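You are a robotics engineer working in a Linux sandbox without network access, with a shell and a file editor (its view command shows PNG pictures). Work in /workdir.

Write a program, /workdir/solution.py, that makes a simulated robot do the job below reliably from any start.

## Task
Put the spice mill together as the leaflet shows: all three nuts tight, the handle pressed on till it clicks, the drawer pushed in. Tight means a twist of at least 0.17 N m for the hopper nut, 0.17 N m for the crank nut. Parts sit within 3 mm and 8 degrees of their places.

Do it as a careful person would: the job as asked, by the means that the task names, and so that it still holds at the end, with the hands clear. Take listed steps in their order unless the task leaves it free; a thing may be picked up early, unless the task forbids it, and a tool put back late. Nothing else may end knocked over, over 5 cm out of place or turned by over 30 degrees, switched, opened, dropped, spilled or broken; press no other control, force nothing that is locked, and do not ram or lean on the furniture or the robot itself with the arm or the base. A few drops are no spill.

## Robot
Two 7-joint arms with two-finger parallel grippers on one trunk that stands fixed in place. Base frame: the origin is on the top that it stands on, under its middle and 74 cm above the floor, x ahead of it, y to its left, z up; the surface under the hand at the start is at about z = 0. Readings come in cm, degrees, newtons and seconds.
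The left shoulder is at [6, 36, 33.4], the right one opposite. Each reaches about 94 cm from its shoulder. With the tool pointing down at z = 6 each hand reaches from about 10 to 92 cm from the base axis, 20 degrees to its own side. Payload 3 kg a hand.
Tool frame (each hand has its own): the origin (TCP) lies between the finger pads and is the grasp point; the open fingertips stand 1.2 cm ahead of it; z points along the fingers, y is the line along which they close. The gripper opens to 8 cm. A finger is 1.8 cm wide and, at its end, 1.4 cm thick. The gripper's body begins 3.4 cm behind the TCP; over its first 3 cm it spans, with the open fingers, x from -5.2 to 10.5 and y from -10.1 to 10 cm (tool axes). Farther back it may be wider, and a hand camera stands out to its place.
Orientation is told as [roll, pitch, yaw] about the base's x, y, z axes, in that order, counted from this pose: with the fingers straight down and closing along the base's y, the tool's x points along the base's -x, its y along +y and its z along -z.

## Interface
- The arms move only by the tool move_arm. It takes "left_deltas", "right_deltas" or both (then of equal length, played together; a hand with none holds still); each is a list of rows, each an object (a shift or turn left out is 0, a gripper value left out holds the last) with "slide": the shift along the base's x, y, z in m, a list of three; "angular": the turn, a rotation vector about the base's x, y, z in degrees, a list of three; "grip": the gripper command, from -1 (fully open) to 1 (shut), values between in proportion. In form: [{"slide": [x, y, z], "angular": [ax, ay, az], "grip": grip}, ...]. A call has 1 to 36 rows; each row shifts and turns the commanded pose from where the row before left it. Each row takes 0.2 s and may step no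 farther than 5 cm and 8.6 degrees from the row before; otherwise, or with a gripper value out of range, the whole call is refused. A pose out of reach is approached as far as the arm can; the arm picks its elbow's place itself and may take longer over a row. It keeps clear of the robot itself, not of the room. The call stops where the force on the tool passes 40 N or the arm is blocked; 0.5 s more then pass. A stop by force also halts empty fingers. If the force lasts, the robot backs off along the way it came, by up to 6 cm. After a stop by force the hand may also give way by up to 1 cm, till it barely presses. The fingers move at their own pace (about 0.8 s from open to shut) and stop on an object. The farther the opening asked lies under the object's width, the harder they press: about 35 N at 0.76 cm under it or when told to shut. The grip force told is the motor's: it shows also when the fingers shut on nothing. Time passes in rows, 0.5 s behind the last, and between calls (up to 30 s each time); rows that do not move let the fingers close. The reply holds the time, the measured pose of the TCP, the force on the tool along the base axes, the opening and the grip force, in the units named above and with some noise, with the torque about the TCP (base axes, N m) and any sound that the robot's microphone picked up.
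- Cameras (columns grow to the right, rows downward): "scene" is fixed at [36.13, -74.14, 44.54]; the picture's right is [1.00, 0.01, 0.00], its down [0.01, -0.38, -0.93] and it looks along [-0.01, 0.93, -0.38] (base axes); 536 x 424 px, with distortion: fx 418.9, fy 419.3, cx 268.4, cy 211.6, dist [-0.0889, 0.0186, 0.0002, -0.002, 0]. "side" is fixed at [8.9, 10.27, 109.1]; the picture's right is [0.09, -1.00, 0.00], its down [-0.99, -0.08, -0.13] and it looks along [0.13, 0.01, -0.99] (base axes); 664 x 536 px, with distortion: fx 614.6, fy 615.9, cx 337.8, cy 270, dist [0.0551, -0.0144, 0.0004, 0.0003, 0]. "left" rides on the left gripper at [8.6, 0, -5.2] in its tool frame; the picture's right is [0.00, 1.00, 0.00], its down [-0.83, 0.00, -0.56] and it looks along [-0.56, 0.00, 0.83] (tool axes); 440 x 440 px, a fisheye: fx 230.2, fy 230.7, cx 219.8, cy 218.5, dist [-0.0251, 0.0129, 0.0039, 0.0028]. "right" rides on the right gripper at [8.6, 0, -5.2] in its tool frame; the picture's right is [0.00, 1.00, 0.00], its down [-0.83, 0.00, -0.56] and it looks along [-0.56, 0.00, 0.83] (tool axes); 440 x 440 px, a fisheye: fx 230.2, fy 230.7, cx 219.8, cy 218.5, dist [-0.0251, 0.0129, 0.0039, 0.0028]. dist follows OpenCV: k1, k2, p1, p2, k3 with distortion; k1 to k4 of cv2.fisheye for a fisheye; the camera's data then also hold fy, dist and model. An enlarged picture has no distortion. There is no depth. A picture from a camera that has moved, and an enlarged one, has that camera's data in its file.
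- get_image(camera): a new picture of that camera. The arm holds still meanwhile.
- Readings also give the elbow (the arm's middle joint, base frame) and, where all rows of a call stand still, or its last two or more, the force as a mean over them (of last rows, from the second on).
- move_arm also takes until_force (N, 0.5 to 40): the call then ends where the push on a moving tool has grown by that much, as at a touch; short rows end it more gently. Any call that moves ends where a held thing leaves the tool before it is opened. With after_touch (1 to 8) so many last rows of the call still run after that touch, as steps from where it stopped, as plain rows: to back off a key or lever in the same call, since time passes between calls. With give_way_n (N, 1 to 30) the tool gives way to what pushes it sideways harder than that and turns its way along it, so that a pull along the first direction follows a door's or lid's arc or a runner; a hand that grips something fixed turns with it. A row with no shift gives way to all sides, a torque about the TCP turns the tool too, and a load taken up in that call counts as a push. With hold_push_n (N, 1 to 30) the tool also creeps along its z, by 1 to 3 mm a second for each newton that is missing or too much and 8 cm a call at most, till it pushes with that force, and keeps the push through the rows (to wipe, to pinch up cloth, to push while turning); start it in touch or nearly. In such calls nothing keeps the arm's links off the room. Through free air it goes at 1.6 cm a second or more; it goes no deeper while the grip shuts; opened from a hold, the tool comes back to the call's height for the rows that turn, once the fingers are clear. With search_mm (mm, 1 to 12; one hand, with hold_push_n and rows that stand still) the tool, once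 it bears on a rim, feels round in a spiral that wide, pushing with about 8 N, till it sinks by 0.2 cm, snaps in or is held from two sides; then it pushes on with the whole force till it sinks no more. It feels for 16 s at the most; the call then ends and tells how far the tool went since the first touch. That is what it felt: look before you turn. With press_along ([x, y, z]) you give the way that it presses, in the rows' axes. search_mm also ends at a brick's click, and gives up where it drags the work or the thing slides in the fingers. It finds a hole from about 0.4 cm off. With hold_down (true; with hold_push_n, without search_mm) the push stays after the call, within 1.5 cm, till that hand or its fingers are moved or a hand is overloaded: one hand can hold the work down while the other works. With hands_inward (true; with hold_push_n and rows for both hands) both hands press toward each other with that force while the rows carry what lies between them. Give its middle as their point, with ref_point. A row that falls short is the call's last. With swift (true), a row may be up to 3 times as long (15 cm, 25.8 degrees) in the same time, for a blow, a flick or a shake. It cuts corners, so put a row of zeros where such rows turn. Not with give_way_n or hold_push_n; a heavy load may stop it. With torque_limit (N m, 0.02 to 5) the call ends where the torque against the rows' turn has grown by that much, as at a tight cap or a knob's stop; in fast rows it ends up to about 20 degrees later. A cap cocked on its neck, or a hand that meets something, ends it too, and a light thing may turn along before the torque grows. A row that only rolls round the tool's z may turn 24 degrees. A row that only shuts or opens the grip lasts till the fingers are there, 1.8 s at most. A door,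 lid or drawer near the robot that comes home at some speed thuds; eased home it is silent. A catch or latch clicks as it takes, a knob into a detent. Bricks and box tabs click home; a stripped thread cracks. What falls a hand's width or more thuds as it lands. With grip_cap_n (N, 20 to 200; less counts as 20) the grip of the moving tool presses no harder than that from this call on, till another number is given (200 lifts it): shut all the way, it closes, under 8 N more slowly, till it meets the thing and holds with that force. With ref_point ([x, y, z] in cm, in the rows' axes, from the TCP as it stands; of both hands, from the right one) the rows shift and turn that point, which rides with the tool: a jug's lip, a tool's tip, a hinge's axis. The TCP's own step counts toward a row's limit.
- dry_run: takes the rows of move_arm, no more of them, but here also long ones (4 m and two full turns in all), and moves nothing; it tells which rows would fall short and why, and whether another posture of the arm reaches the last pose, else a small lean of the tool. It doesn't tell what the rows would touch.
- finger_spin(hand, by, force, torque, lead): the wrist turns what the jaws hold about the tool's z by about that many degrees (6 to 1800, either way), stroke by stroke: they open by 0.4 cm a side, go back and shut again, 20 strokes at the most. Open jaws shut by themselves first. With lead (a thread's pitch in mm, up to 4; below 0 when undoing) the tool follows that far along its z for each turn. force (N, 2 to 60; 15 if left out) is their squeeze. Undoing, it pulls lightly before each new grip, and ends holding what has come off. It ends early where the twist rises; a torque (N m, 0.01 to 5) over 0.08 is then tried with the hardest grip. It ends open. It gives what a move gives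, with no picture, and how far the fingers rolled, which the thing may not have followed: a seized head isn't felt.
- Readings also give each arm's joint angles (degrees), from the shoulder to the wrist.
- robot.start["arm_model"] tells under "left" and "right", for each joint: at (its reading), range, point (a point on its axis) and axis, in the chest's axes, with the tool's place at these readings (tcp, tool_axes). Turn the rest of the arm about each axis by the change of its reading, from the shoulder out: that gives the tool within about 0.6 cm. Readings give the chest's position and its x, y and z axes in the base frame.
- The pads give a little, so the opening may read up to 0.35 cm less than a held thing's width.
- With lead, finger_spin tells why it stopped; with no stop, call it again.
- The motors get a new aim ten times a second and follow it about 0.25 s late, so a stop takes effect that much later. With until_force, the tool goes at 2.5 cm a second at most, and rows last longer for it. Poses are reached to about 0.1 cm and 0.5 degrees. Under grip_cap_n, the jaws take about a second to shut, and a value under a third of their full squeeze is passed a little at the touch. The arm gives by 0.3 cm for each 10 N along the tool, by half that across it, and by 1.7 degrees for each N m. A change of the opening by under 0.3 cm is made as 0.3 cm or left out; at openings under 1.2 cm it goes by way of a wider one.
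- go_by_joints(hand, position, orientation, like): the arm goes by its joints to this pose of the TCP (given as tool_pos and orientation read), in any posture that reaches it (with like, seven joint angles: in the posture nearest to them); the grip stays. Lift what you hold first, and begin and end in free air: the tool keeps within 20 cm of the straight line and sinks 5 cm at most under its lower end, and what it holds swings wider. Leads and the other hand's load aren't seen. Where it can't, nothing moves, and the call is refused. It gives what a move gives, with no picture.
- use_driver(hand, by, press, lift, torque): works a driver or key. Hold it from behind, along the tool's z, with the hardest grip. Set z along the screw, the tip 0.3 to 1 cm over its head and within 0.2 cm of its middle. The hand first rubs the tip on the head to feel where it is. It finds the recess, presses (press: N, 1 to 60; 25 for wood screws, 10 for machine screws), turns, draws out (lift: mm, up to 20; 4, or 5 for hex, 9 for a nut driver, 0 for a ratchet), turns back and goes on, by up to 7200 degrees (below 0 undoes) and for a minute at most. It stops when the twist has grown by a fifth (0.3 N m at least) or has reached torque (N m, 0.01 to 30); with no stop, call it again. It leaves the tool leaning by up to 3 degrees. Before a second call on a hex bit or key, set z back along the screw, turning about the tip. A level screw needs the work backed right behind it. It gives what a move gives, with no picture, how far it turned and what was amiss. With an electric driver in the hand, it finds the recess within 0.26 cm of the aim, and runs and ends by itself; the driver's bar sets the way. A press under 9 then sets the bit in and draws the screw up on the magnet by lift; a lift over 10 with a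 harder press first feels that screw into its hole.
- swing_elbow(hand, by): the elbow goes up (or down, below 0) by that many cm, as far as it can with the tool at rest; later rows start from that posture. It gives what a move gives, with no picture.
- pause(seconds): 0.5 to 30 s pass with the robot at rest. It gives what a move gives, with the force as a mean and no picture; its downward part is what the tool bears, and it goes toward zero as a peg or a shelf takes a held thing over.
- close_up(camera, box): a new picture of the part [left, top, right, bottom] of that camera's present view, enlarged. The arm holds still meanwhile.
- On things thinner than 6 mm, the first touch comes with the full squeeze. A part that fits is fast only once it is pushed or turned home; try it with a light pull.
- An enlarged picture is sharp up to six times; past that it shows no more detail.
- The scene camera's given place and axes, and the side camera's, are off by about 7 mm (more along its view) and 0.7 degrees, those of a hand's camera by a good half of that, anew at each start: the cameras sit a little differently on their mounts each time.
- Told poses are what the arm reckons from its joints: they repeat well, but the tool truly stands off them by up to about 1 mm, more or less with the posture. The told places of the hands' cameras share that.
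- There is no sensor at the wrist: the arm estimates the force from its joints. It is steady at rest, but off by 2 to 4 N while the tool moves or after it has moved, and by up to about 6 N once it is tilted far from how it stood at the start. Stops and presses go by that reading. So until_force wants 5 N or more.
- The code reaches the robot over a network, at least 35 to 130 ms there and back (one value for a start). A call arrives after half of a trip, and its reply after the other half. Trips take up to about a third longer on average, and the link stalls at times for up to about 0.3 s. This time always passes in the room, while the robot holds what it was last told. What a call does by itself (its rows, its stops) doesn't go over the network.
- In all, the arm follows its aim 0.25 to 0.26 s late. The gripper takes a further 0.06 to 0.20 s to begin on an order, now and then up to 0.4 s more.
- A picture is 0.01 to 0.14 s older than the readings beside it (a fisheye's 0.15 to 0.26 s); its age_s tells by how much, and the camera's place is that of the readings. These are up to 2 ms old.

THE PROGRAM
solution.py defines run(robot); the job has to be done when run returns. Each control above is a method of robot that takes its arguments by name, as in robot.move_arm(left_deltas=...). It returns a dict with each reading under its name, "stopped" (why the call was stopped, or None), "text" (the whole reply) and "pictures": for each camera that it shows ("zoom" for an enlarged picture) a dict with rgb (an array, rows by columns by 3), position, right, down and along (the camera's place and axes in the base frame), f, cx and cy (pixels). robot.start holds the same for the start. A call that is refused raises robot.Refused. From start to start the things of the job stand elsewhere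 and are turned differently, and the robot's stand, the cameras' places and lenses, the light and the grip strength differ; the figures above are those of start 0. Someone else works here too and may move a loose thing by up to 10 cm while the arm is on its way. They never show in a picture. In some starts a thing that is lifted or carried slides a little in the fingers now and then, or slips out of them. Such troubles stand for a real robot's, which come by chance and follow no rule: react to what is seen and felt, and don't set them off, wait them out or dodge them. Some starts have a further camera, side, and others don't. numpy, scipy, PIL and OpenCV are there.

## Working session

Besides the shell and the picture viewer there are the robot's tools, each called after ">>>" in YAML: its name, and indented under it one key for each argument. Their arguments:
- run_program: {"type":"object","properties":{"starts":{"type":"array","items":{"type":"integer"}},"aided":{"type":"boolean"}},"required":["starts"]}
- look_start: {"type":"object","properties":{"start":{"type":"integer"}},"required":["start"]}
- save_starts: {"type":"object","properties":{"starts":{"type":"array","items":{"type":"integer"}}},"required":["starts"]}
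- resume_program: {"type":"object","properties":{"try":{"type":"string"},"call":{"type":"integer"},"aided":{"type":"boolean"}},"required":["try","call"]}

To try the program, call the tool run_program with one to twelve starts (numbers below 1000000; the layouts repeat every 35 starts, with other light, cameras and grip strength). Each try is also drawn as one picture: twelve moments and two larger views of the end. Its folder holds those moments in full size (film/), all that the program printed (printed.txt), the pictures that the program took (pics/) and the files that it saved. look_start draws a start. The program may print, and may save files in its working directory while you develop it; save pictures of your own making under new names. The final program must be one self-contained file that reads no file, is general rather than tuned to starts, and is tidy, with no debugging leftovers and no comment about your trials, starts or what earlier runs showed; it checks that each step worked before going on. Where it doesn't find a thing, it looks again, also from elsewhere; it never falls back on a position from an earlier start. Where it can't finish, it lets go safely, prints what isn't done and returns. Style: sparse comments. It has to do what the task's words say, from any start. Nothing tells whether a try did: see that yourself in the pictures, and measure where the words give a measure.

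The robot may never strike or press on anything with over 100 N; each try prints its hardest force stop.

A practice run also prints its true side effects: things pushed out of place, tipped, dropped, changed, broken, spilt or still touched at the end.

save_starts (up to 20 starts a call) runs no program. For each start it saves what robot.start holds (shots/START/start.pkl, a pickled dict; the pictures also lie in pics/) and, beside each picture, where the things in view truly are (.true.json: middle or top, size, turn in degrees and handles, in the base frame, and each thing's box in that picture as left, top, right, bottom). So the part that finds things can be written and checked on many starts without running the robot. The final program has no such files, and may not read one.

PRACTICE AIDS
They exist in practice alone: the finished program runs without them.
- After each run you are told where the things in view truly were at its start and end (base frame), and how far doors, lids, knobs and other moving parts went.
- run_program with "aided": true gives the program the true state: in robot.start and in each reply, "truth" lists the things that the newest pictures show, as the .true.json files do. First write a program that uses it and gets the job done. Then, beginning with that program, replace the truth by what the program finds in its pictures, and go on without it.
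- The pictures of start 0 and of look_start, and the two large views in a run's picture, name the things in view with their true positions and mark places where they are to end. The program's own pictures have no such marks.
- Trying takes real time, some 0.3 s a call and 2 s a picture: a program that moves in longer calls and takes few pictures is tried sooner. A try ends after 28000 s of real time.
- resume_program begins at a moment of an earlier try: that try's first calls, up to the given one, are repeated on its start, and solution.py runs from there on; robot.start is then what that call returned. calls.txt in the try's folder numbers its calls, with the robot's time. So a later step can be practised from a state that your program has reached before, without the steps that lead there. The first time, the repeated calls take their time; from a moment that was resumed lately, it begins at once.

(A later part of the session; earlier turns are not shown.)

```bash
cd /workdir && cat src/g_move.py
```

```text
# ---------------------------------------------------------------- picking and placing

AWKWARD = 3.5
Move = collections.namedtuple('Move', 'cost hand grasp width q_from goal q_to')
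# How a part is fitted on a base: its seats there, the pitches of the grasp, and the offsets it passes on its way.
Fitting = collections.namedtuple('Fitting', 'base seats pitches way')


@functools.cache
def grasps(kind, pitches, spare=False):
    """The tool's poses on the part, with its width there, to which the open fingers come without meeting it."""
    found = []
    for (hold, width), pitch in itertools.product(kind.holds + kind.spare * spare, pitches):
        grasp = hold @ at(pitch=pitch) @ DOWN @ at(z=-0.35)
        front = [(x, side * (kind.spread(width) / 2 + y), z) for x in (-1, 0, 1) for side in (-1, 1)
                 for y, z in ((0.1, 1.25), (0.7, 1.25), (1.35, 1.25), (2.2, -0.7), (2.8, -1.8))]
        front += [(x, y, -3.2) for x in (-2, 0, 2) for y in range(-10, 11)]
        if not kind.mesh.hides(apply(grasp, -80 * Z), apply(grasp, front)).any():
            found.append((grasp, width))
    return found


def off_table(grasp, *poses):
    """The grasp, raised on the part till the fingertips clear the table with the part at each of these poses."""
    for pose in poses:
        T = pose @ grasp
        lowest = T[2, 3] + 1.2 * T[2, 2] - 0.9 * abs(T[2, 0]) - 3 * abs(T[2, 1])
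        grasp = inv(pose) @ shifted(T, max(0, 0.2 - lowest) * Z)
    return grasp


def lift_off(part, pose, T):
    """Where the tool goes from T once it holds the part at this pose: off the mill or out of the holder straight up."""
    if pose[2, 3] > 5:
        return shifted(T, max(17.5 - pose[2, 3], 3) * Z)
    return shifted(T, 5 * Z) if part.kind is SPINDLE else shifted(back(T, 4), Z)


def reach_for(room, part, pose, grasp):
    """Cost and postures for reaching to the part at this pose and away again, or None."""
    T = pose @ grasp
    if T[2, 2] < -0.2 and abs(T[2, 1]) < 0.15:
        return room.follow([back(T, 6), shifted(T, 0.3 * Z), lift_off(part, pose, T)])


def retreat(T):
    return shifted(back(T, 5), 2 * Z)


def way_in(fitting, seat, grasp):
    poses = [fitting.base.pose @ at(*offset) @ seat @ grasp for offset in fitting.way]
    return poses + [retreat(poses[-1])]


def plan_way_in(room, fitting, seat, grasp):
    """Cost and postures for the way in, or None; looking across the mill at an outlying seat costs more."""
    poses = way_in(fitting, seat, grasp)
    plan = room.follow(poses)
    aside = norm((poses[0] @ CAMERA - fitting.base.pose)[:2, 3]) if norm(seat[:2, 3]) > 6 else np.inf
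    return plan and (plan[0] + max(0, 2 - aside / 6), plan[1])


def plan_fitting(cell, part, pose, fitting):
    """The best way to take the part from this pose straight to the case, or None."""
    moves = []
    for hand in cell.hands:
        rooms, at_seat = {}, {}
        for grasp, width in grasps(part.kind, fitting.pitches):
            room = rooms.setdefault(width, hand.room(part.kind.spread(width), (part,), alone=True))
            grasp = off_table(grasp, pose)
            pick = reach_for(room, part, pose, grasp)
            for seat in fitting.seats if pick else ():
                key = (width, *(seat @ grasp).round(2).ravel())
                if key not in at_seat:
                    at_seat[key] = plan_way_in(room, fitting, seat, grasp)
                if at_seat[key]:
                    cost, postures = at_seat[key]
                    cost += pick[0] + norm(pick[1][-1] - postures[0]) / 250 + 1 + grasp[2, 2] + width / 10
                    cost += part.grudge(hand, grasp)
                    moves.append(Move(cost, hand, grasp, width, pick[1][0], seat, postures[0]))
    return min(moves, key=best, default=None)


def plan_delivery(hand, fitting):
    """The best way to fit the part as it sits in the fingers, or None."""
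    part, grasp, width = hand.held, inv(hand.grasp), hand.span
    hand.held = None
    room = hand.room(width + 1, (part,), alone=True)
    hand.held = part
    plans = [(seat, plan_way_in(room, fitting, seat, grasp)) for seat in fitting.seats]
    return min((Move(plan[0] + norm(plan[1][0] - hand.q) / 100, hand, grasp, width, None, seat, plan[1][0])
                for seat, plan in plans if plan), key=best, default=None)


def free_spots(cell, part, reserved=()):
    """A few places on the table with room for the part and a hand."""
    spots = np.array([(x, y, 0) for x in range(16, 50, 2) for y in range(-44, 46, 2)], float)
    room = np.min([block_distance(blk, spots + h * Z) + (3 if blk[0][2, 3] + blk[1][2] < 2.6 else 0)
                   for blk in [*cell.blocks((part,)), *cell.stand, *reserved] for h in (1, 8)], 0) - part.kind.radius
    worth = np.where(room > 4.5, np.minimum(room, 11) - norm(spots - part.middle) / 12, -np.inf)
    for _ in range(5):
        if np.isfinite(worth.max()):
            spot = spots[worth.argmax()]
            yield spot
            worth[norm(spots - spot) < 14] = -np.inf


def places(cell, part, pose, reserved=()):
    """The rests that are no less upright than this pose, the most upright first, each with spots for it."""
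    for rest in sorted(part.kind.rests, key=lambda T: -T[2, 2]):
        if part.kind is SPINDLE and rest[2, 2] > 0.9:
            yield IN_HOLDER, cell.parts['holder'].pose[:3, 3]
        elif rest[2, 2] > pose[2, 2] - 0.3:
            yield from ((rest, spot) for spot in free_spots(cell, part, reserved))


def plan_puts(room, part, grasp, rest, spot):
    for goal in (at(*spot, yaw) @ rest for yaw in range(0, 360, 30)):
        put = reach_for(room, part, goal, grasp)
        if put:
            yield put[0], goal, put[1][-1]


def plan_shifts(cell, part, pose, reserved=()):
    """Ways to set the part down elsewhere."""
    picks = []
    for hand in cell.hands:
        for grasp, width in grasps(part.kind, range(0, 360, 10), True):
            if (pose @ grasp)[2, 2] < -0.2:
                room = hand.room(part.kind.spread(width), (part,), alone=True)
                pick = reach_for(room, part, pose, off_table(grasp, pose))
                if pick:
                    extra = 1 + (pose @ grasp)[2, 2] + part.grudge(hand, grasp)
                    picks.append((pick[0] + extra, extra, hand, grasp, width, room))
    picks.sort(key=best)
    for rest, spot in places(cell, part, pose, reserved):
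        moves = []
        usable = [p for p in picks if (rest @ p[3])[2, 2] < -0.2 and abs((rest @ p[3])[2, 1]) < 0.15]
        for _, extra, hand, grasp, width, room in usable[:8]:
            grasp = off_table(grasp, pose, rest)
            pick = reach_for(room, part, pose, grasp)
            for cost, goal, q in plan_puts(room, part, grasp, rest, spot) if pick else ():
                cost += pick[0] + extra + norm(pick[1][-1] - q) / 250
                moves.append(Move(cost, hand, grasp, width, pick[1][0], goal, q))
        yield from sorted(moves, key=best)[:2]


def plan_shift(cell, part, pose, fitting, depth):
    """A move on the table after which the part can be fitted with at most depth more such moves."""
    plans = []
    for move in itertools.islice(plan_shifts(cell, part, pose), 12):
        then = plan_shift(cell, part, move.goal, fitting, depth - 1) if depth else \
            plan_fitting(cell, part, move.goal, fitting)
        if then:
            plans.append(move._replace(cost=move.cost + then.cost))
        if len(plans) == (1 if depth else 6):
            break
    return min(plans, key=best, default=None)


def take(part, move):
    hand = move.hand
    hand.cell.suspect = part
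    park(hand.other)
    part.tried.append((hand, move.grasp))
    hand.grip(part.kind.spread(move.width))
    hand.travel(move.q_from, back(part.pose @ move.grasp, 6))
    sight(hand, part)
    T = part.pose @ move.grasp
    hand.line(back(T, 3))
    if hand.touch(T, 0.5, 12) and norm((hand.pose - T)[:3, 3]) > 0.5:
        raise Failed(f'the fingers met something at the {part.kind.name}')
    hand.settle(T)
    hand.grip(0)
    log('gripped', brief(hand.cell.state, hand.name))  #D
    if not -0.45 < hand.width - move.width < 0.3:
        hand.grip(part.kind.spread(move.width))
        raise Failed(f'the fingers missed the {part.kind.name}')
    hand.held, hand.grasp, hand.span = part, inv(hand.pose) @ part.pose, hand.width
    hand.grasp[1, 3] = inv(move.grasp)[1, 3]
    hand.way_out = [lift_off(part, part.pose, hand.pose)]
    hand.back_out()
    hand.cell.squeeze = 0.0
    inspect(hand)


def let_go(hand, pose, width, away):
    """Leaves the held part at this pose and takes the open hand away from it."""
    hand.held.pose, hand.held = pose, None
    hand.grip(min(width, 8))
    hand.way_out = [away]
    hand.back_out()


def put(hand, goal, q):
    part = hand.held
    hand.travel(q, lift_off(part, goal, goal @ inv(hand.grasp)))
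    inspect(hand)
    T = goal @ inv(hand.grasp)
    if not hand.touch(shifted(T, Z), 0.5, 10):
        hand.touch(shifted(T, -0.1 * Z), 0.2, 6)
    log('put', brief(hand.cell.state, hand.name))  #D
    let_go(hand, goal, part.kind.spread(hand.span), back(hand.pose, 6))


def set_down(hand, reserved=()):
    """Puts the held part on the table, to be taken anew."""
    park(hand.other)
    part, hand.held = hand.held, None
    room = hand.room(part.kind.spread(hand.span), (part,))
    hand.held = part
    for rest, spot in places(hand.cell, part, DOWN, reserved):
        plans = list(plan_puts(room, part, off_table(inv(hand.grasp), rest), rest, spot))
        if plans:
            return put(hand, *min(plans, key=lambda plan: plan[0] + norm(plan[2] - hand.q) / 100)[1:])
    raise Failed(f'no place to put the {part.kind.name} down')


def steady(move):
    """Whether the held part still sits in the fingers as the move has it."""
    slip = move.hand.grasp @ move.grasp
    return norm(slip[:3, 3]) < 0.8 and norm(turn_between(np.eye(4), slip)) < 10


def shift_part(part, move, reserved=()):
    log('shift', part.kind.name, move.hand.name, round(move.cost, 2), fmt(part.pose @ move.grasp @ DOWN), fmt(move.goal))  #D
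    take(part, move)
    if steady(move):
        put(move.hand, move.goal, move.q_to)
    else:
        set_down(move.hand, reserved)


def put_aside(cell, part, reserved):
    """Takes a loose part out of the reserved blocks; tells whether there was a way."""
    move = min(itertools.islice(plan_shifts(cell, part, part.pose, reserved), 6), key=best, default=None)
    if move:
        shift_part(part, move, reserved)
    return bool(move)


def pick_up(cell, part, fitting):
    """Takes the part and returns the move that fits it, or else shifts it or a neighbour so that there will be one."""
    move = plan_fitting(cell, part, part.pose, fitting)
    shifts = (plan_shift(cell, part, part.pose, fitting, depth) for depth in range(1 if move else 3))
    shift = None if move and move.cost < AWKWARD else next(filter(None, shifts), None)
    if move and not (shift and shift.cost < move.cost):
        log('fit plan', part.kind.name, move.hand.name, round(move.cost, 2), move.width, fmt(move.grasp @ DOWN))  #D
        take(part, move)
        return move
    if shift:
        return shift_part(part, shift)
    neighbours = sorted(((gap(other.blocks, part.points), other) for other in cell.loose if other is not part), key=best)
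    if not any(put_aside(cell, other, [post(8, 0, 5, *part.middle[:2])]) for away, other in neighbours if away < 12):
        # In a narrow gap, the margin round the gripper's body is given up bit by bit.
        if cell.squeeze > 1:
            raise Failed(f'no way to take the {part.kind.name}')
        cell.squeeze += 0.4
        log('squeeze', cell.squeeze)  #D


def fetch(cell, part, fitting):
    """Brings the part before its seat, setting it down on the way if it needs another grasp."""
    for _ in range(8):
        hand = next((hand for hand in cell.hands if hand.held is part), None)
        move = plan_delivery(hand, fitting) if hand else pick_up(cell, part, fitting)
        if move and steady(move):
            park(move.hand.other)
            move.hand.travel(move.q_to, way_in(fitting, move.goal, move.grasp)[0])
            return move
        if hand:
            set_down(hand)
    raise Failed(f'no way to bring the {part.kind.name} to its place')


def line_up(move, base, offset):
    """Holds the part at this offset from its seat, going by pictures of both; returns the tool's pose at the seat."""
    hand, name = move.hand, move.hand.held.kind.name
    for reach in (0.8, 0.4):
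        log('showing', showing(hand, base, hand.pose))  #D
        if showing(hand, base, hand.pose) > 0.1:
            sight(hand, base, reach)
        elif reach > 0.5:
            peek(hand, base)
        if not inspect(hand):
            raise Failed(f'the {name} is not seen well in the fingers')
        if not steady(move):
            raise Failed(f'the {name} has shifted in the fingers')
        hand.settle(base.pose @ at(*offset) @ move.goal @ inv(hand.grasp))
    hand.way_out.append(hand.pose)
    log('aligned', brief(hand.cell.state, hand.name))  #D
    return base.pose @ move.goal @ inv(hand.grasp)


def feel_in(hand, T, slack=0.19):
    """Lowers the held part till the tool is at T, feeling round where it bears on a rim."""
    hand.touch(shifted(T, -0.15 * Z), 0.15, 6)
    log('lowered', (hand.pose - T)[:3, 3].round(2), brief(hand.cell.state, hand.name))  #D
    for width in (3, 4):
        if (hand.pose - T)[2, 3] > slack:
            hand.play([{}] * 5, hold_push_n=8, search_mm=width, press_along=[0, 0, -1])
            log('felt', (hand.pose - T)[:3, 3].round(2), brief(hand.cell.state, hand.name))  #D
    if (hand.pose - T)[2, 3] > slack:
        raise Failed(f'the {hand.held.kind.name} does not go in')
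```

```bash
cd /workdir && cat src/h_steps.py src/i_drawer.py
```

```text
# ---------------------------------------------------------------- parts that are set on from above

THREAD, LEAD, CRANK_FOOT = 0.6, 0.1, 14.35


def from_above(base, seat, kind, pitches, high, low=0.0):
    seats = [seat @ at(yaw=yaw) for yaw in range(0, 360, kind.period or 20)]
    return Fitting(base, seats, pitches, [(0, 0, high), (0, 0, low + 0.4)])


def drop_in(cell, part, fitting, near):
    """Lowers the part on its seat from a height near it, and returns the move with the part still in the hand."""
    move = fetch(cell, part, fitting)
    T = line_up(move, fitting.base, (0, 0, near))
    feel_in(move.hand, shifted(T, (fitting.way[-1][2] - 0.4) * Z))
    return move


def leave(move, base):
    hand, part = move.hand, move.hand.held
    part.seat = inv(hand.cell.case.pose) @ base.pose @ move.goal
    let_go(hand, base.pose @ move.goal, move.width + 0.9, retreat(hand.pose))


def check_seat(hand, part, slack=0.25):
    """Looks whether the part is down on its seat; if not, it counts as loose again."""
    height = offset_along(hand, part, Z, 2.5)
    tlog(hand.cell, part)  #D
    if height > slack:
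        part.seat, part.pose = None, shifted(part.pose, (height if np.isfinite(height) else 0.8) * Z)
        raise Failed(f'the {part.kind.name} does not sit in its place')


def fit_spindle(cell, part):
    move = drop_in(cell, part, from_above(cell.case, at(z=BEARING - 0.95), SPINDLE, (0, 20, -20, 70), 5), 1.5)
    leave(move, cell.case)
    check_seat(move.hand, part, 0.4)


def fit_ring(cell, part):
    move = drop_in(cell, part, from_above(cell.case, at(z=6.95), RING, (45,), 10.5, 0.8), 2.3)
    leave(move, cell.case)
    check_seat(move.hand, part, 0.4)


def fit_hopper(cell, part):
    move = drop_in(cell, part, from_above(cell.case, at(z=CASE_TOP), HOPPER, (0, 20), 9), 3.7)
    leave(move, cell.case)
    check_seat(move.hand, part, 0.4)
    cell.case.mesh = MILL.mesh


def fit_collar(cell, part):
    move = drop_in(cell, part, from_above(cell.case, at(z=13.1), COLLAR, (0, 20), 5.5), 3.6)
    leave(move, cell.case)
    check_seat(move.hand, part, 0.4)


def hover(cell, height):
    return go_to_any(cell, [at(*cell.case.pose[:2, 3], height, yaw) @ DOWN for yaw in sorted(range(-180, 180, 30), key=abs)])


def measure_square(hand):
    """Measures how the spindle's square is turned."""
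    spindle = hand.cell.parts['spindle']
    view, screens = hand.zoom(apply(spindle.pose, [8 * Z, 11 * Z]), 0.6), screens_for(hand, spindle)
    score, pose = max((refine([view], SPINDLE.mesh, spindle.pose @ at(yaw=yaw), (0.05, 0.05, 0.05, 0, 0, 10), 0.15, screens)
                       for yaw in range(0, 90, 15)), key=best)
    log('square', round(score, 2), round(yaw_of(inv(spindle.pose) @ pose), 1))  #D
    dbg('square', view, [(SPINDLE.mesh, pose)], screens)  #D
    spindle.seat = spindle.seat @ at(yaw=yaw_of(inv(spindle.pose) @ pose))
    spindle.pose = hand.cell.case.pose @ spindle.seat


def fit_crank(cell, part):
    for hand in cell.hands:
        if hand.held:
            set_down(hand)
    measure_square(hover(cell, 21))
    square = at(z=CRANK_FOOT, yaw=yaw_of(cell.parts['spindle'].seat))
    fitting = from_above(cell.case, square, SPINDLE, (0,), 4)
    leave(drop_in(cell, part, fitting, 2.3), cell.case)
    tlog(cell, part)  #D
    try:
        measure_crank(hover(cell, 22))
    except Failed:
        part.seat = None
        raise


def fit_handle(cell, part):
    crank = cell.parts['crank']
    move = drop_in(cell, part, from_above(crank, at(STUD_X, 0, 0.78), HANDLE, (0, 20, 50, 70, 80, 90), 4, 1.0), 2.0)
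    for push in (15, 21, 28):
        text = move.hand.play([{}] * 12, hold_push_n=push, press_along=[0, 0, -1])['text']
        log('pressed', push, brief(cell.state, move.hand.name))  #D
        if 'snap' in text or 'click' in text:
            leave(move, crank)
            offset_along(move.hand, part, Z, 2)  #D
            tlog(cell, part, crank)  #D
            return
    raise Failed('the handle does not click')


# ---------------------------------------------------------------- nuts

def set_nut(cell, part, seat):
    """Sets a nut on the start of its thread."""
    move = drop_in(cell, part, from_above(cell.case, seat, part.kind, (0,), 4, THREAD), 1.9)
    leave(move, cell.case)
    part.to_turn = 360 * THREAD / LEAD
    check_seat(move.hand, part, THREAD + 0.4)


def roll(angle, step):
    count = int(abs(angle) / step - 1e-6) + 1
    return [{'angular': [0, 0, angle / count]}] * count


def plan_strokes(room, centre, swing):
    """The best turn of the tool for strokes about this centre, as (cost, pose, posture above it, swing), or None."""
    plans = []
    for yaw in range(0, 360, 15):
        T = at(*centre, yaw) @ DOWN
        plan = room.follow([shifted(T, 5 * Z), T, T @ at(yaw=-swing), T @ at(yaw=swing)])
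        if plan:
            plans.append((plan[0], T, plan[1][0], swing))
    return min(plans, key=best, default=None)


def nut_centre(nut):
    return nut.pose[:3, 3] + (1.7 if nut.kind is CAP else 1.5) * Z


def choose_turner(cell, nut):
    """The hand that turns this nut best, and its plan of strokes."""
    for swing in (45, 30, 20):
        plans = [(hand, plan_strokes(hand.room(3.4, (nut,), alone=True), nut_centre(nut), swing)) for hand in cell.hands]
        plans = [(plan[0] + norm(plan[2] - hand.q) / 100, hand, plan) for hand, plan in plans if plan]
        if plans:
            return min(plans, key=best)[1:]
    raise Failed(f'no way to turn the {nut.kind.name}')


def over_nut(hand, strokes):
    hand.grip(3.4)
    hand.travel(strokes[2], shifted(strokes[1], 5 * Z))


def run_down(hand, nut, middle, swing):
    """Turns a nut in strokes about the tool's pose middle; tells whether it stands, with the pads slipping round it."""

    def rolled():
        return swing - wrap(yaw_of(hand.pose) - yaw_of(middle))

    def stroke(grip, angle, step, **options):
        if rolled() > 5:
            hand.play([{'grip': opening(3.4)}] + roll(rolled(), 22))
        rows = hand.rows(blend(hand.pose, middle @ at(yaw=-swing), 0.7))
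        return hand.play(rows + [{'grip': grip}] + roll(-angle, step), **options)

    def twists(grip):
        stroke(grip, 5, 5)
        felt = [hand.read('moment')[2]]
        while rolled() < min(2 * swing, 60) - 3 and hand.width > 1.8:
            felt.append(hand.play(roll(-5, 5))[f'{hand.name}_moment'][2])
        log('twists', np.round(felt, 2), np.mean(felt).round(2), hand.width)  #D
        return np.mean(felt)

    # The crank nut's joint is soft, so its twist has to be felt growing over several strokes.
    levels = [0.09, 0.14, 0.17] if nut.kind is CAP else [0.09]
    for _ in range(12):
        while nut.to_turn > -20:
            stroke(1, min(2 * swing, nut.to_turn + 30), 15, torque_limit=0.7)
            nut.to_turn -= max(rolled(), 10)
            log('stroke', round(nut.to_turn), brief(hand.cell.state, hand.name))  #D
            if hand.width < 1.8:
                return False
            middle = shifted(middle, 0.4 * (hand.pose - middle)[:3, 3] * (1, 1, 0))
        idle = twists(opening(3.4))
        twist = twists(1) - idle
        if twist > levels[0]:
            levels.pop(0)
        if hand.width < 1.8 or not levels:
            return hand.width > 1.8
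        nut.to_turn = 60 if twist < 0.06 else -20
    return False


def screw(hand, nut, strokes):
    over_nut(hand, strokes)
    sight(hand, hand.cell.case)
    middle = frame(nut_centre(nut), strokes[1][:3, :3])
    hand.settle(shifted(middle, 2.5 * Z))
    if hand.touch(middle, 0.5, 10) and norm((hand.pose - middle)[:3, 3]) > 0.5:
        raise Failed(f'the fingers met something at the {nut.kind.name}')
    tight = run_down(hand, nut, middle, strokes[3])
    hand.grip(3.4)
    hand.line(back(hand.pose, 5))
    hand.way_out = []
    sight(hand, hand.cell.case)
    height = offset_along(hand, nut, Z, 1.2)
    tlog(hand.cell, nut)  #D
    if height == np.inf:
        nut.seat = None
    if not tight or height > 0.3:
        raise Failed(f'the {nut.kind.name} is not tight on its seat')


def fit_hopper_nut(cell, part):
    if part.seat is None:
        taken = [other.seat[0, 3] for other in cell.parts.values() if other.kind is NUT and other.seat is not None]
        set_nut(cell, part, at(-taken[0] if taken else STUD_X, 0, 9.1))
    hand, strokes = choose_turner(cell, part)
    park(hand.other)
    screw(hand, part, strokes)


def plan_stop(cell, cap):
    """Poses for one hand to stand in the crank's way while the other turns the crank nut."""
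    crank, stops = cell.parts['crank'], []
    for hand in cell.hands:
        room = hand.room(0, alone=True)
        for yaw, tilt, flip in itertools.product(range(0, 360, 15), (60, 75, 90), (0, 180)):
            T = at(*cap.pose[:2, 3], 0, yaw) @ at(7, 0, 14.1, pitch=tilt) @ at(yaw=flip) @ DOWN
            plan = abs(wrap(yaw - yaw_of(crank.pose))) > 35 and room.follow([back(T, 6), T])
            if plan:
                stops.append((plan[0], hand, T, plan[1]))
    stops.sort(key=best)
    for swing in (45, 30):
        plans = []
        for cost, helper, T, postures in stops[:40]:
            room = helper.other.room(3.4, (cap,))
            centres, radii = helper.arm.spheres(postures[-1], finger_spheres(0))
            room.other = centres[0], radii
            strokes = plan_strokes(room, nut_centre(cap), swing)
            if strokes:
                plans.append((cost + strokes[0], helper, T, postures[0], strokes))
            if len(plans) == 6:
                break
        if plans:
            return min(plans, key=best)[1:]
    raise Failed('no way to hold the crank')


def fit_crank_nut(cell, part):
    if part.seat is None:
        set_nut(cell, part, at(z=15.15))
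    measure_crank(hover(cell, 22))
    helper, T, q, strokes = plan_stop(cell, part)
    log('stop', helper.name, fmt(T @ DOWN), q.round(), strokes[3], fmt(strokes[1] @ DOWN))  #D
    park(helper.other)
    helper.grip(0)
    helper.travel(q, back(T, 6))
    helper.touch(T, 0.5, 10)
    part.to_turn += 90 + (yaw_of(cell.parts['crank'].pose) - heading((T - part.pose)[:3, 3]) - 12) % 360
    screw(helper.other, part, strokes)
    helper.back_out()


def measure_crank(hand):
    """Measures which way the fitted crank points."""
    cell, crank = hand.cell, hand.cell.parts['crank']
    hub = cell.case.pose @ at(z=CRANK_FOOT)
    view = hand.zoom(apply(hub, lifted(circle(8.5), 1)))
    handle = cell.parts['handle']
    screens = [(mesh, T) for mesh, T in screens_for(hand, crank) if mesh is not HANDLE.mesh]
    mesh = CRANK.mesh if handle.seat is None else CRANK.mesh.joined(HANDLE.mesh, at(STUD_X, 0, 0.75))
    poses = [hub @ at(yaw=yaw, pitch=droop) for yaw in range(0, 360, 4) for droop in (0, 5, 11)]
    found = search(view, mesh, poses, grid(0.2, 0.2), 0.25, screens, 3)
    score, pose = max((refine([view], mesh, T, (0.1, 0.1, 0.1, 2, 2, 4), 0.3, screens) for _, T in found), key=best)
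    log('crank', round(score, 2), fmt(inv(hub) @ pose))  #D
    dbg('crank', view, [(mesh, pose)], screens)  #D
    if score < CRANK.sure:
        raise Failed('the crank is not seen on the spindle')
    crank.seat = at(z=CRANK_FOOT, yaw=yaw_of(inv(hub) @ pose))
    if handle.seat is not None:
        handle.seat = crank.seat @ at(STUD_X, 0, 0.75)
    cell.place(cell.case, cell.case.pose)
    return yaw_of(crank.seat)


def point_crank(cell, crank):
    """Swings the crank by its nut, the way that tightens, till it points along the case."""
    hand, strokes = choose_turner(cell, cell.parts['crank nut'])
    _, middle, _, swing = strokes
    park(hand.other)
    over_nut(hand, strokes)
    for tries in range(5):
        angle = (measure_crank(hand) + 15) % 360 - 15
        tlog(cell, crank, cell.parts['crank nut'], cell.parts['spindle'])  #D
        if abs(angle) < 2 + 0.5 * tries:
            return
        count = int(abs(angle) / 2 / swing) + 1
        for _ in range(count):
            hand.line(middle @ at(yaw=-angle / count / 2), 1.0, 8)
            hand.play([{'grip': 1}] + roll(-angle / count, 8) + [{}, {'grip': opening(3.4)}])
        hand.line(shifted(middle, 5 * Z))
    raise Failed('the crank does not point along the case')


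# ---------------------------------------------------------------- the drawer

DRAWER_SEAT, DRAWER_OUT, DRAWER_HALF = at(0, FRONT, SILL), 10.2, 5.0


def drawer_fitting(cell):
    way = [(0, -DRAWER_OUT, 3), (0, -DRAWER_OUT, 0.15), (0, -DRAWER_HALF, 0.15)]
    return Fitting(cell.case, [DRAWER_SEAT], (-30, -15, 0, 15, 30, 45), way)


def pressing(point, way, R):
    """The tool's pose with these axes at which the shut fingers, going this way, meet a face at this point."""
    spheres = finger_spheres(0)
    tips = spheres[spheres[:, 2] > -1]
    reach = ((tips[:, :3] - 0.6 * Z) @ R.T @ way + tips[:, 3]).max()
    return frame(point - reach * way - 0.6 * R[:, 2], R)


def plan_closing(cell):
    """The best way to push the drawer home by its knob, as (cost, hand, pose when it is home, posture), or None."""
    case, plans = cell.case.pose, []
    way, knob = case[:3, 1], apply(case @ DRAWER_SEAT, (0, -2.85, 1.92))
    for hand in cell.hands:
        room = hand.room(0, (cell.parts['drawer'],), alone=True)
        for yaw, tilt, lean in itertools.product((90, 270, 0, 180), (15, 30, 45, 60), (0, -30, 30)):
            T = pressing(knob, way, (case @ at(pitch=lean) @ at(roll=tilt) @ at(yaw=yaw) @ DOWN)[:3, :3])
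            start = shifted(T, -(DRAWER_HALF + 1.5) * way)
            plan = room.follow([shifted(start, 4 * Z), start, shifted(T, 0.2 * way)])
            if plan:
                plans.append((plan[0] + abs(lean) / 100 + (yaw % 180 == 0) * 0.3, hand, T, plan[1][0]))
    return min(plans, key=best, default=None)


def start_drawer(cell, part):
    """Slides the drawer half way in."""
    fitting = drawer_fitting(cell)
    move = fetch(cell, part, fitting)
    hand, way = move.hand, cell.case.pose[:3, 1]
    T = shifted(line_up(move, cell.case, fitting.way[1]), 0.15 * Z - DRAWER_HALF * way)
    hand.touch(T, 0.3, 8)
    log('slid', (hand.pose - T)[:3, 3].round(2), brief(cell.state, hand.name))  #D
    out = DRAWER_HALF + (T - hand.pose)[:3, 3] @ way
    if out > DRAWER_HALF + 0.6:
        raise Failed('the drawer does not go in')
    part.seat = at(y=-out) @ DRAWER_SEAT
    let_go(hand, cell.case.pose @ part.seat, move.width + 1.2, retreat(hand.pose))
    tlog(cell, part)  #D


def fit_drawer(cell, part):
    if part.seat is None:
        start_drawer(cell, part)
    plan = plan_closing(cell)
    if not plan:
        raise Failed('no way to push the drawer')
    _, hand, T, q = plan
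    way = cell.case.pose[:3, 1]
    start = shifted(T, -(DRAWER_HALF + 1.5) * way)
    park(hand.other)
    hand.grip(0)
    hand.travel(q, shifted(start, 4 * Z))
    hand.line(start, 1.0)
    hand.touch(shifted(T, 0.6 * way), 0.2, 10)
    log('closed', (hand.pose - T)[:3, 3] @ way, brief(cell.state, hand.name), fmt(inv(cell.case.pose) @ T @ DOWN))  #D
    part.seat = DRAWER_SEAT
    part.pose = cell.case.pose @ part.seat
    hand.way_out.append(start)
    hand.back_out()
    hand.grip(8)
    sight(hand, cell.case)
    out = offset_along(hand, part, -way, DRAWER_HALF + 1)
    tlog(cell, part)  #D
    if out > 0.2:
        raise Failed('the drawer is not home')


# ---------------------------------------------------------------- making room round the case

def has_room(cell, pose):
    """Whether the mill can be built and its drawer put in with the case at this pose."""
    if not 25 < pose[0, 3] < 46 or min(norm((pose[:3, 3] - hand.arm.shoulder)[:2]) for hand in cell.hands) < 27:
        return False
    lane = np.concatenate([apply(pose @ at(y=-out) @ DRAWER_SEAT, DRAWER.mesh.points) for out in (3, 7, DRAWER_OUT)])
    if gap(cell.stand + cell.parts['holder'].blocks + cell.parts['leaflet'].blocks, lane) < 3:
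        return False
    parts = cell.parts
    cell.parts = {'case': Part(MILL, pose), 'drawer': Part(DRAWER), 'holder': parts['holder'], 'leaflet': parts['leaflet']}
    try:
        fitting = drawer_fitting(cell)
        plans = [hand.room(DRAWER.spread(width), alone=True).follow(way_in(fitting, DRAWER_SEAT, grasp))
                 for hand in cell.hands for grasp, width in grasps(DRAWER, fitting.pitches)]
        return sum(plan[0] < 2.5 for plan in plans if plan) >= 2 and bool(plan_closing(cell))
    finally:
        cell.parts = parts


def swept(route):
    outline = np.concatenate([lifted(oblong(9.5, 6.6), 0.5), lifted(oblong(8.7, 5.5), CASE_TOP)])
    outline = np.linspace(outline, outline[[1, 2, 3, 0, 5, 6, 7, 4]], 12).reshape(-1, 3)
    return np.concatenate([apply(blend(A, B, s), outline) for A, B in zip(route, route[1:])
                           for s in np.linspace(0, 1, int(norm((A - B)[:3, 3]) / 1.5) + 2)])


def plan_room(cell):
    """The easiest route for the case to a place with room, and the loose parts that lie in its way."""
    start, plans = cell.case.pose, []
    loose = [part for part in cell.loose if part.kind is not SPINDLE]
    fixed = [cell.stand, cell.parts['holder'].blocks, cell.parts['leaflet'].blocks]
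    things = fixed + [part.blocks for part in loose]
    now = np.array([gap(blocks, swept([start, start])) for blocks in things])
    for shift in grid(26, 2):
        goal = shifted(start, shift)
        if 26 < goal[0, 3] < 45:
            crowded = [gap(blocks, swept([goal, goal])) for blocks in things] < np.minimum(now - 0.3, 4)
            for via in ([], [shifted(start, shift * X)], [shifted(start, shift * Y)]) if not crowded[:3].any() else ():
                route = [start, *via, goal]
                points = swept(route)
                hit = crowded | ([gap(blocks, points) for blocks in things] < np.minimum(now - 0.3, 1.8))
                if not hit[:3].any():
                    length = np.abs(shift).sum() + 1 if via else norm(shift)
                    plans.append((length + 10 * hit.sum(), route, list(itertools.compress(loose, hit[3:]))))
    suits = {}
    for _, route, in_way in sorted(plans, key=best):
        goal = route[-1]
        key = tuple(goal[:2, 3].round(1))
        if key not in suits:
            suits[key] = all(has_room(cell, shifted(goal, error)) for error in (0 * X, X, -X, Y, -Y))
        if suits[key] and plan_drag(cell, route):
            return route, in_way
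    raise Failed('there is no place with room for the mill')


def plan_drag(cell, route):
    """A hand, its pose on the case and its first posture for drawing the case along this route, or None."""
    plans = []
    for hand, yaw in itertools.product(cell.hands, range(30, 360, 60)):
        hook = at(z=CASE_TOP - 0.15, yaw=yaw) @ DOWN
        poses = [pose @ hook for pose in route]
        plan = hand.room(1.3, (cell.case,), alone=True).follow([back(poses[0], 6), *poses, back(poses[-1], 6)])
        if plan:
            plans.append((plan[0], hand, hook, plan[1][0]))
    return min(plans, key=best, default=None)


def drag_case(cell, route):
    """Draws the bare case along by two fingers in its pocket, lifting them where they begin to wedge it down."""
    _, hand, hook, q = plan_drag(cell, route)
    park(hand.other)
    hand.grip(0)
    hand.travel(q, back(cell.case.pose @ hook, 6))
    sight(hand, cell.case)
    T = cell.case.pose @ hook
    hand.line(back(T, 2.5))
    if hand.touch(T, 0.4, 10) and norm((hand.pose - T)[:3, 3]) > 0.5:
        raise Failed('the fingers do not go into the pocket')
    hand.settle(T)
    hand.grip(1.3)
    hand.way_out = []
    for pose in route[1:]:
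        for _ in range(int(norm((pose @ hook - hand.pose)[:2, 3]) * 2) + 4):
            left = (pose @ hook - hand.pose)[:3, 3] * (1, 1, 0)
            if norm(left) < 0.3:
                break
            rise = np.clip(0.025 * (hand.read('force')[2] + 3), -0.1, 0.4) - max(0, (hand.pose - T)[2, 3] - 0.5)
            hand.play([{'slide': list((unit(left) * min(norm(left), 1) + rise * Z) / 300)}] * 3)
            log('drag', brief(cell.state, hand.name))  #D
    cell.place(cell.case, shifted(cell.case.pose, (hand.pose - T)[:3, 3] * (1, 1, 0)))
    hand.grip(0)
    hand.play([{'slide': [0, 0, 0.01]}] * 6)
    sight(hand, cell.case, 1.5)


def make_room(cell, case):
    for _ in range(10):
        if has_room(cell, case.pose):
            return
        route, in_way = plan_room(cell)
        log('room', [T[:2, 3].round().tolist() for T in route], [part.kind.name for part in in_way])  #D
        if not in_way:
            drag_case(cell, route)
            continue
        reserved = [block(blend(A, B, s) @ at(z=5), (9.5, 6.6, 5)) for A, B in zip(route, route[1:]) for s in (0.3, 0.6, 1)]
        if not any(put_aside(cell, part, reserved) for part in in_way):
            raise Failed(f'the {in_way[0].kind.name} cannot be put aside')
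    raise Failed('there is no room round the case')
```

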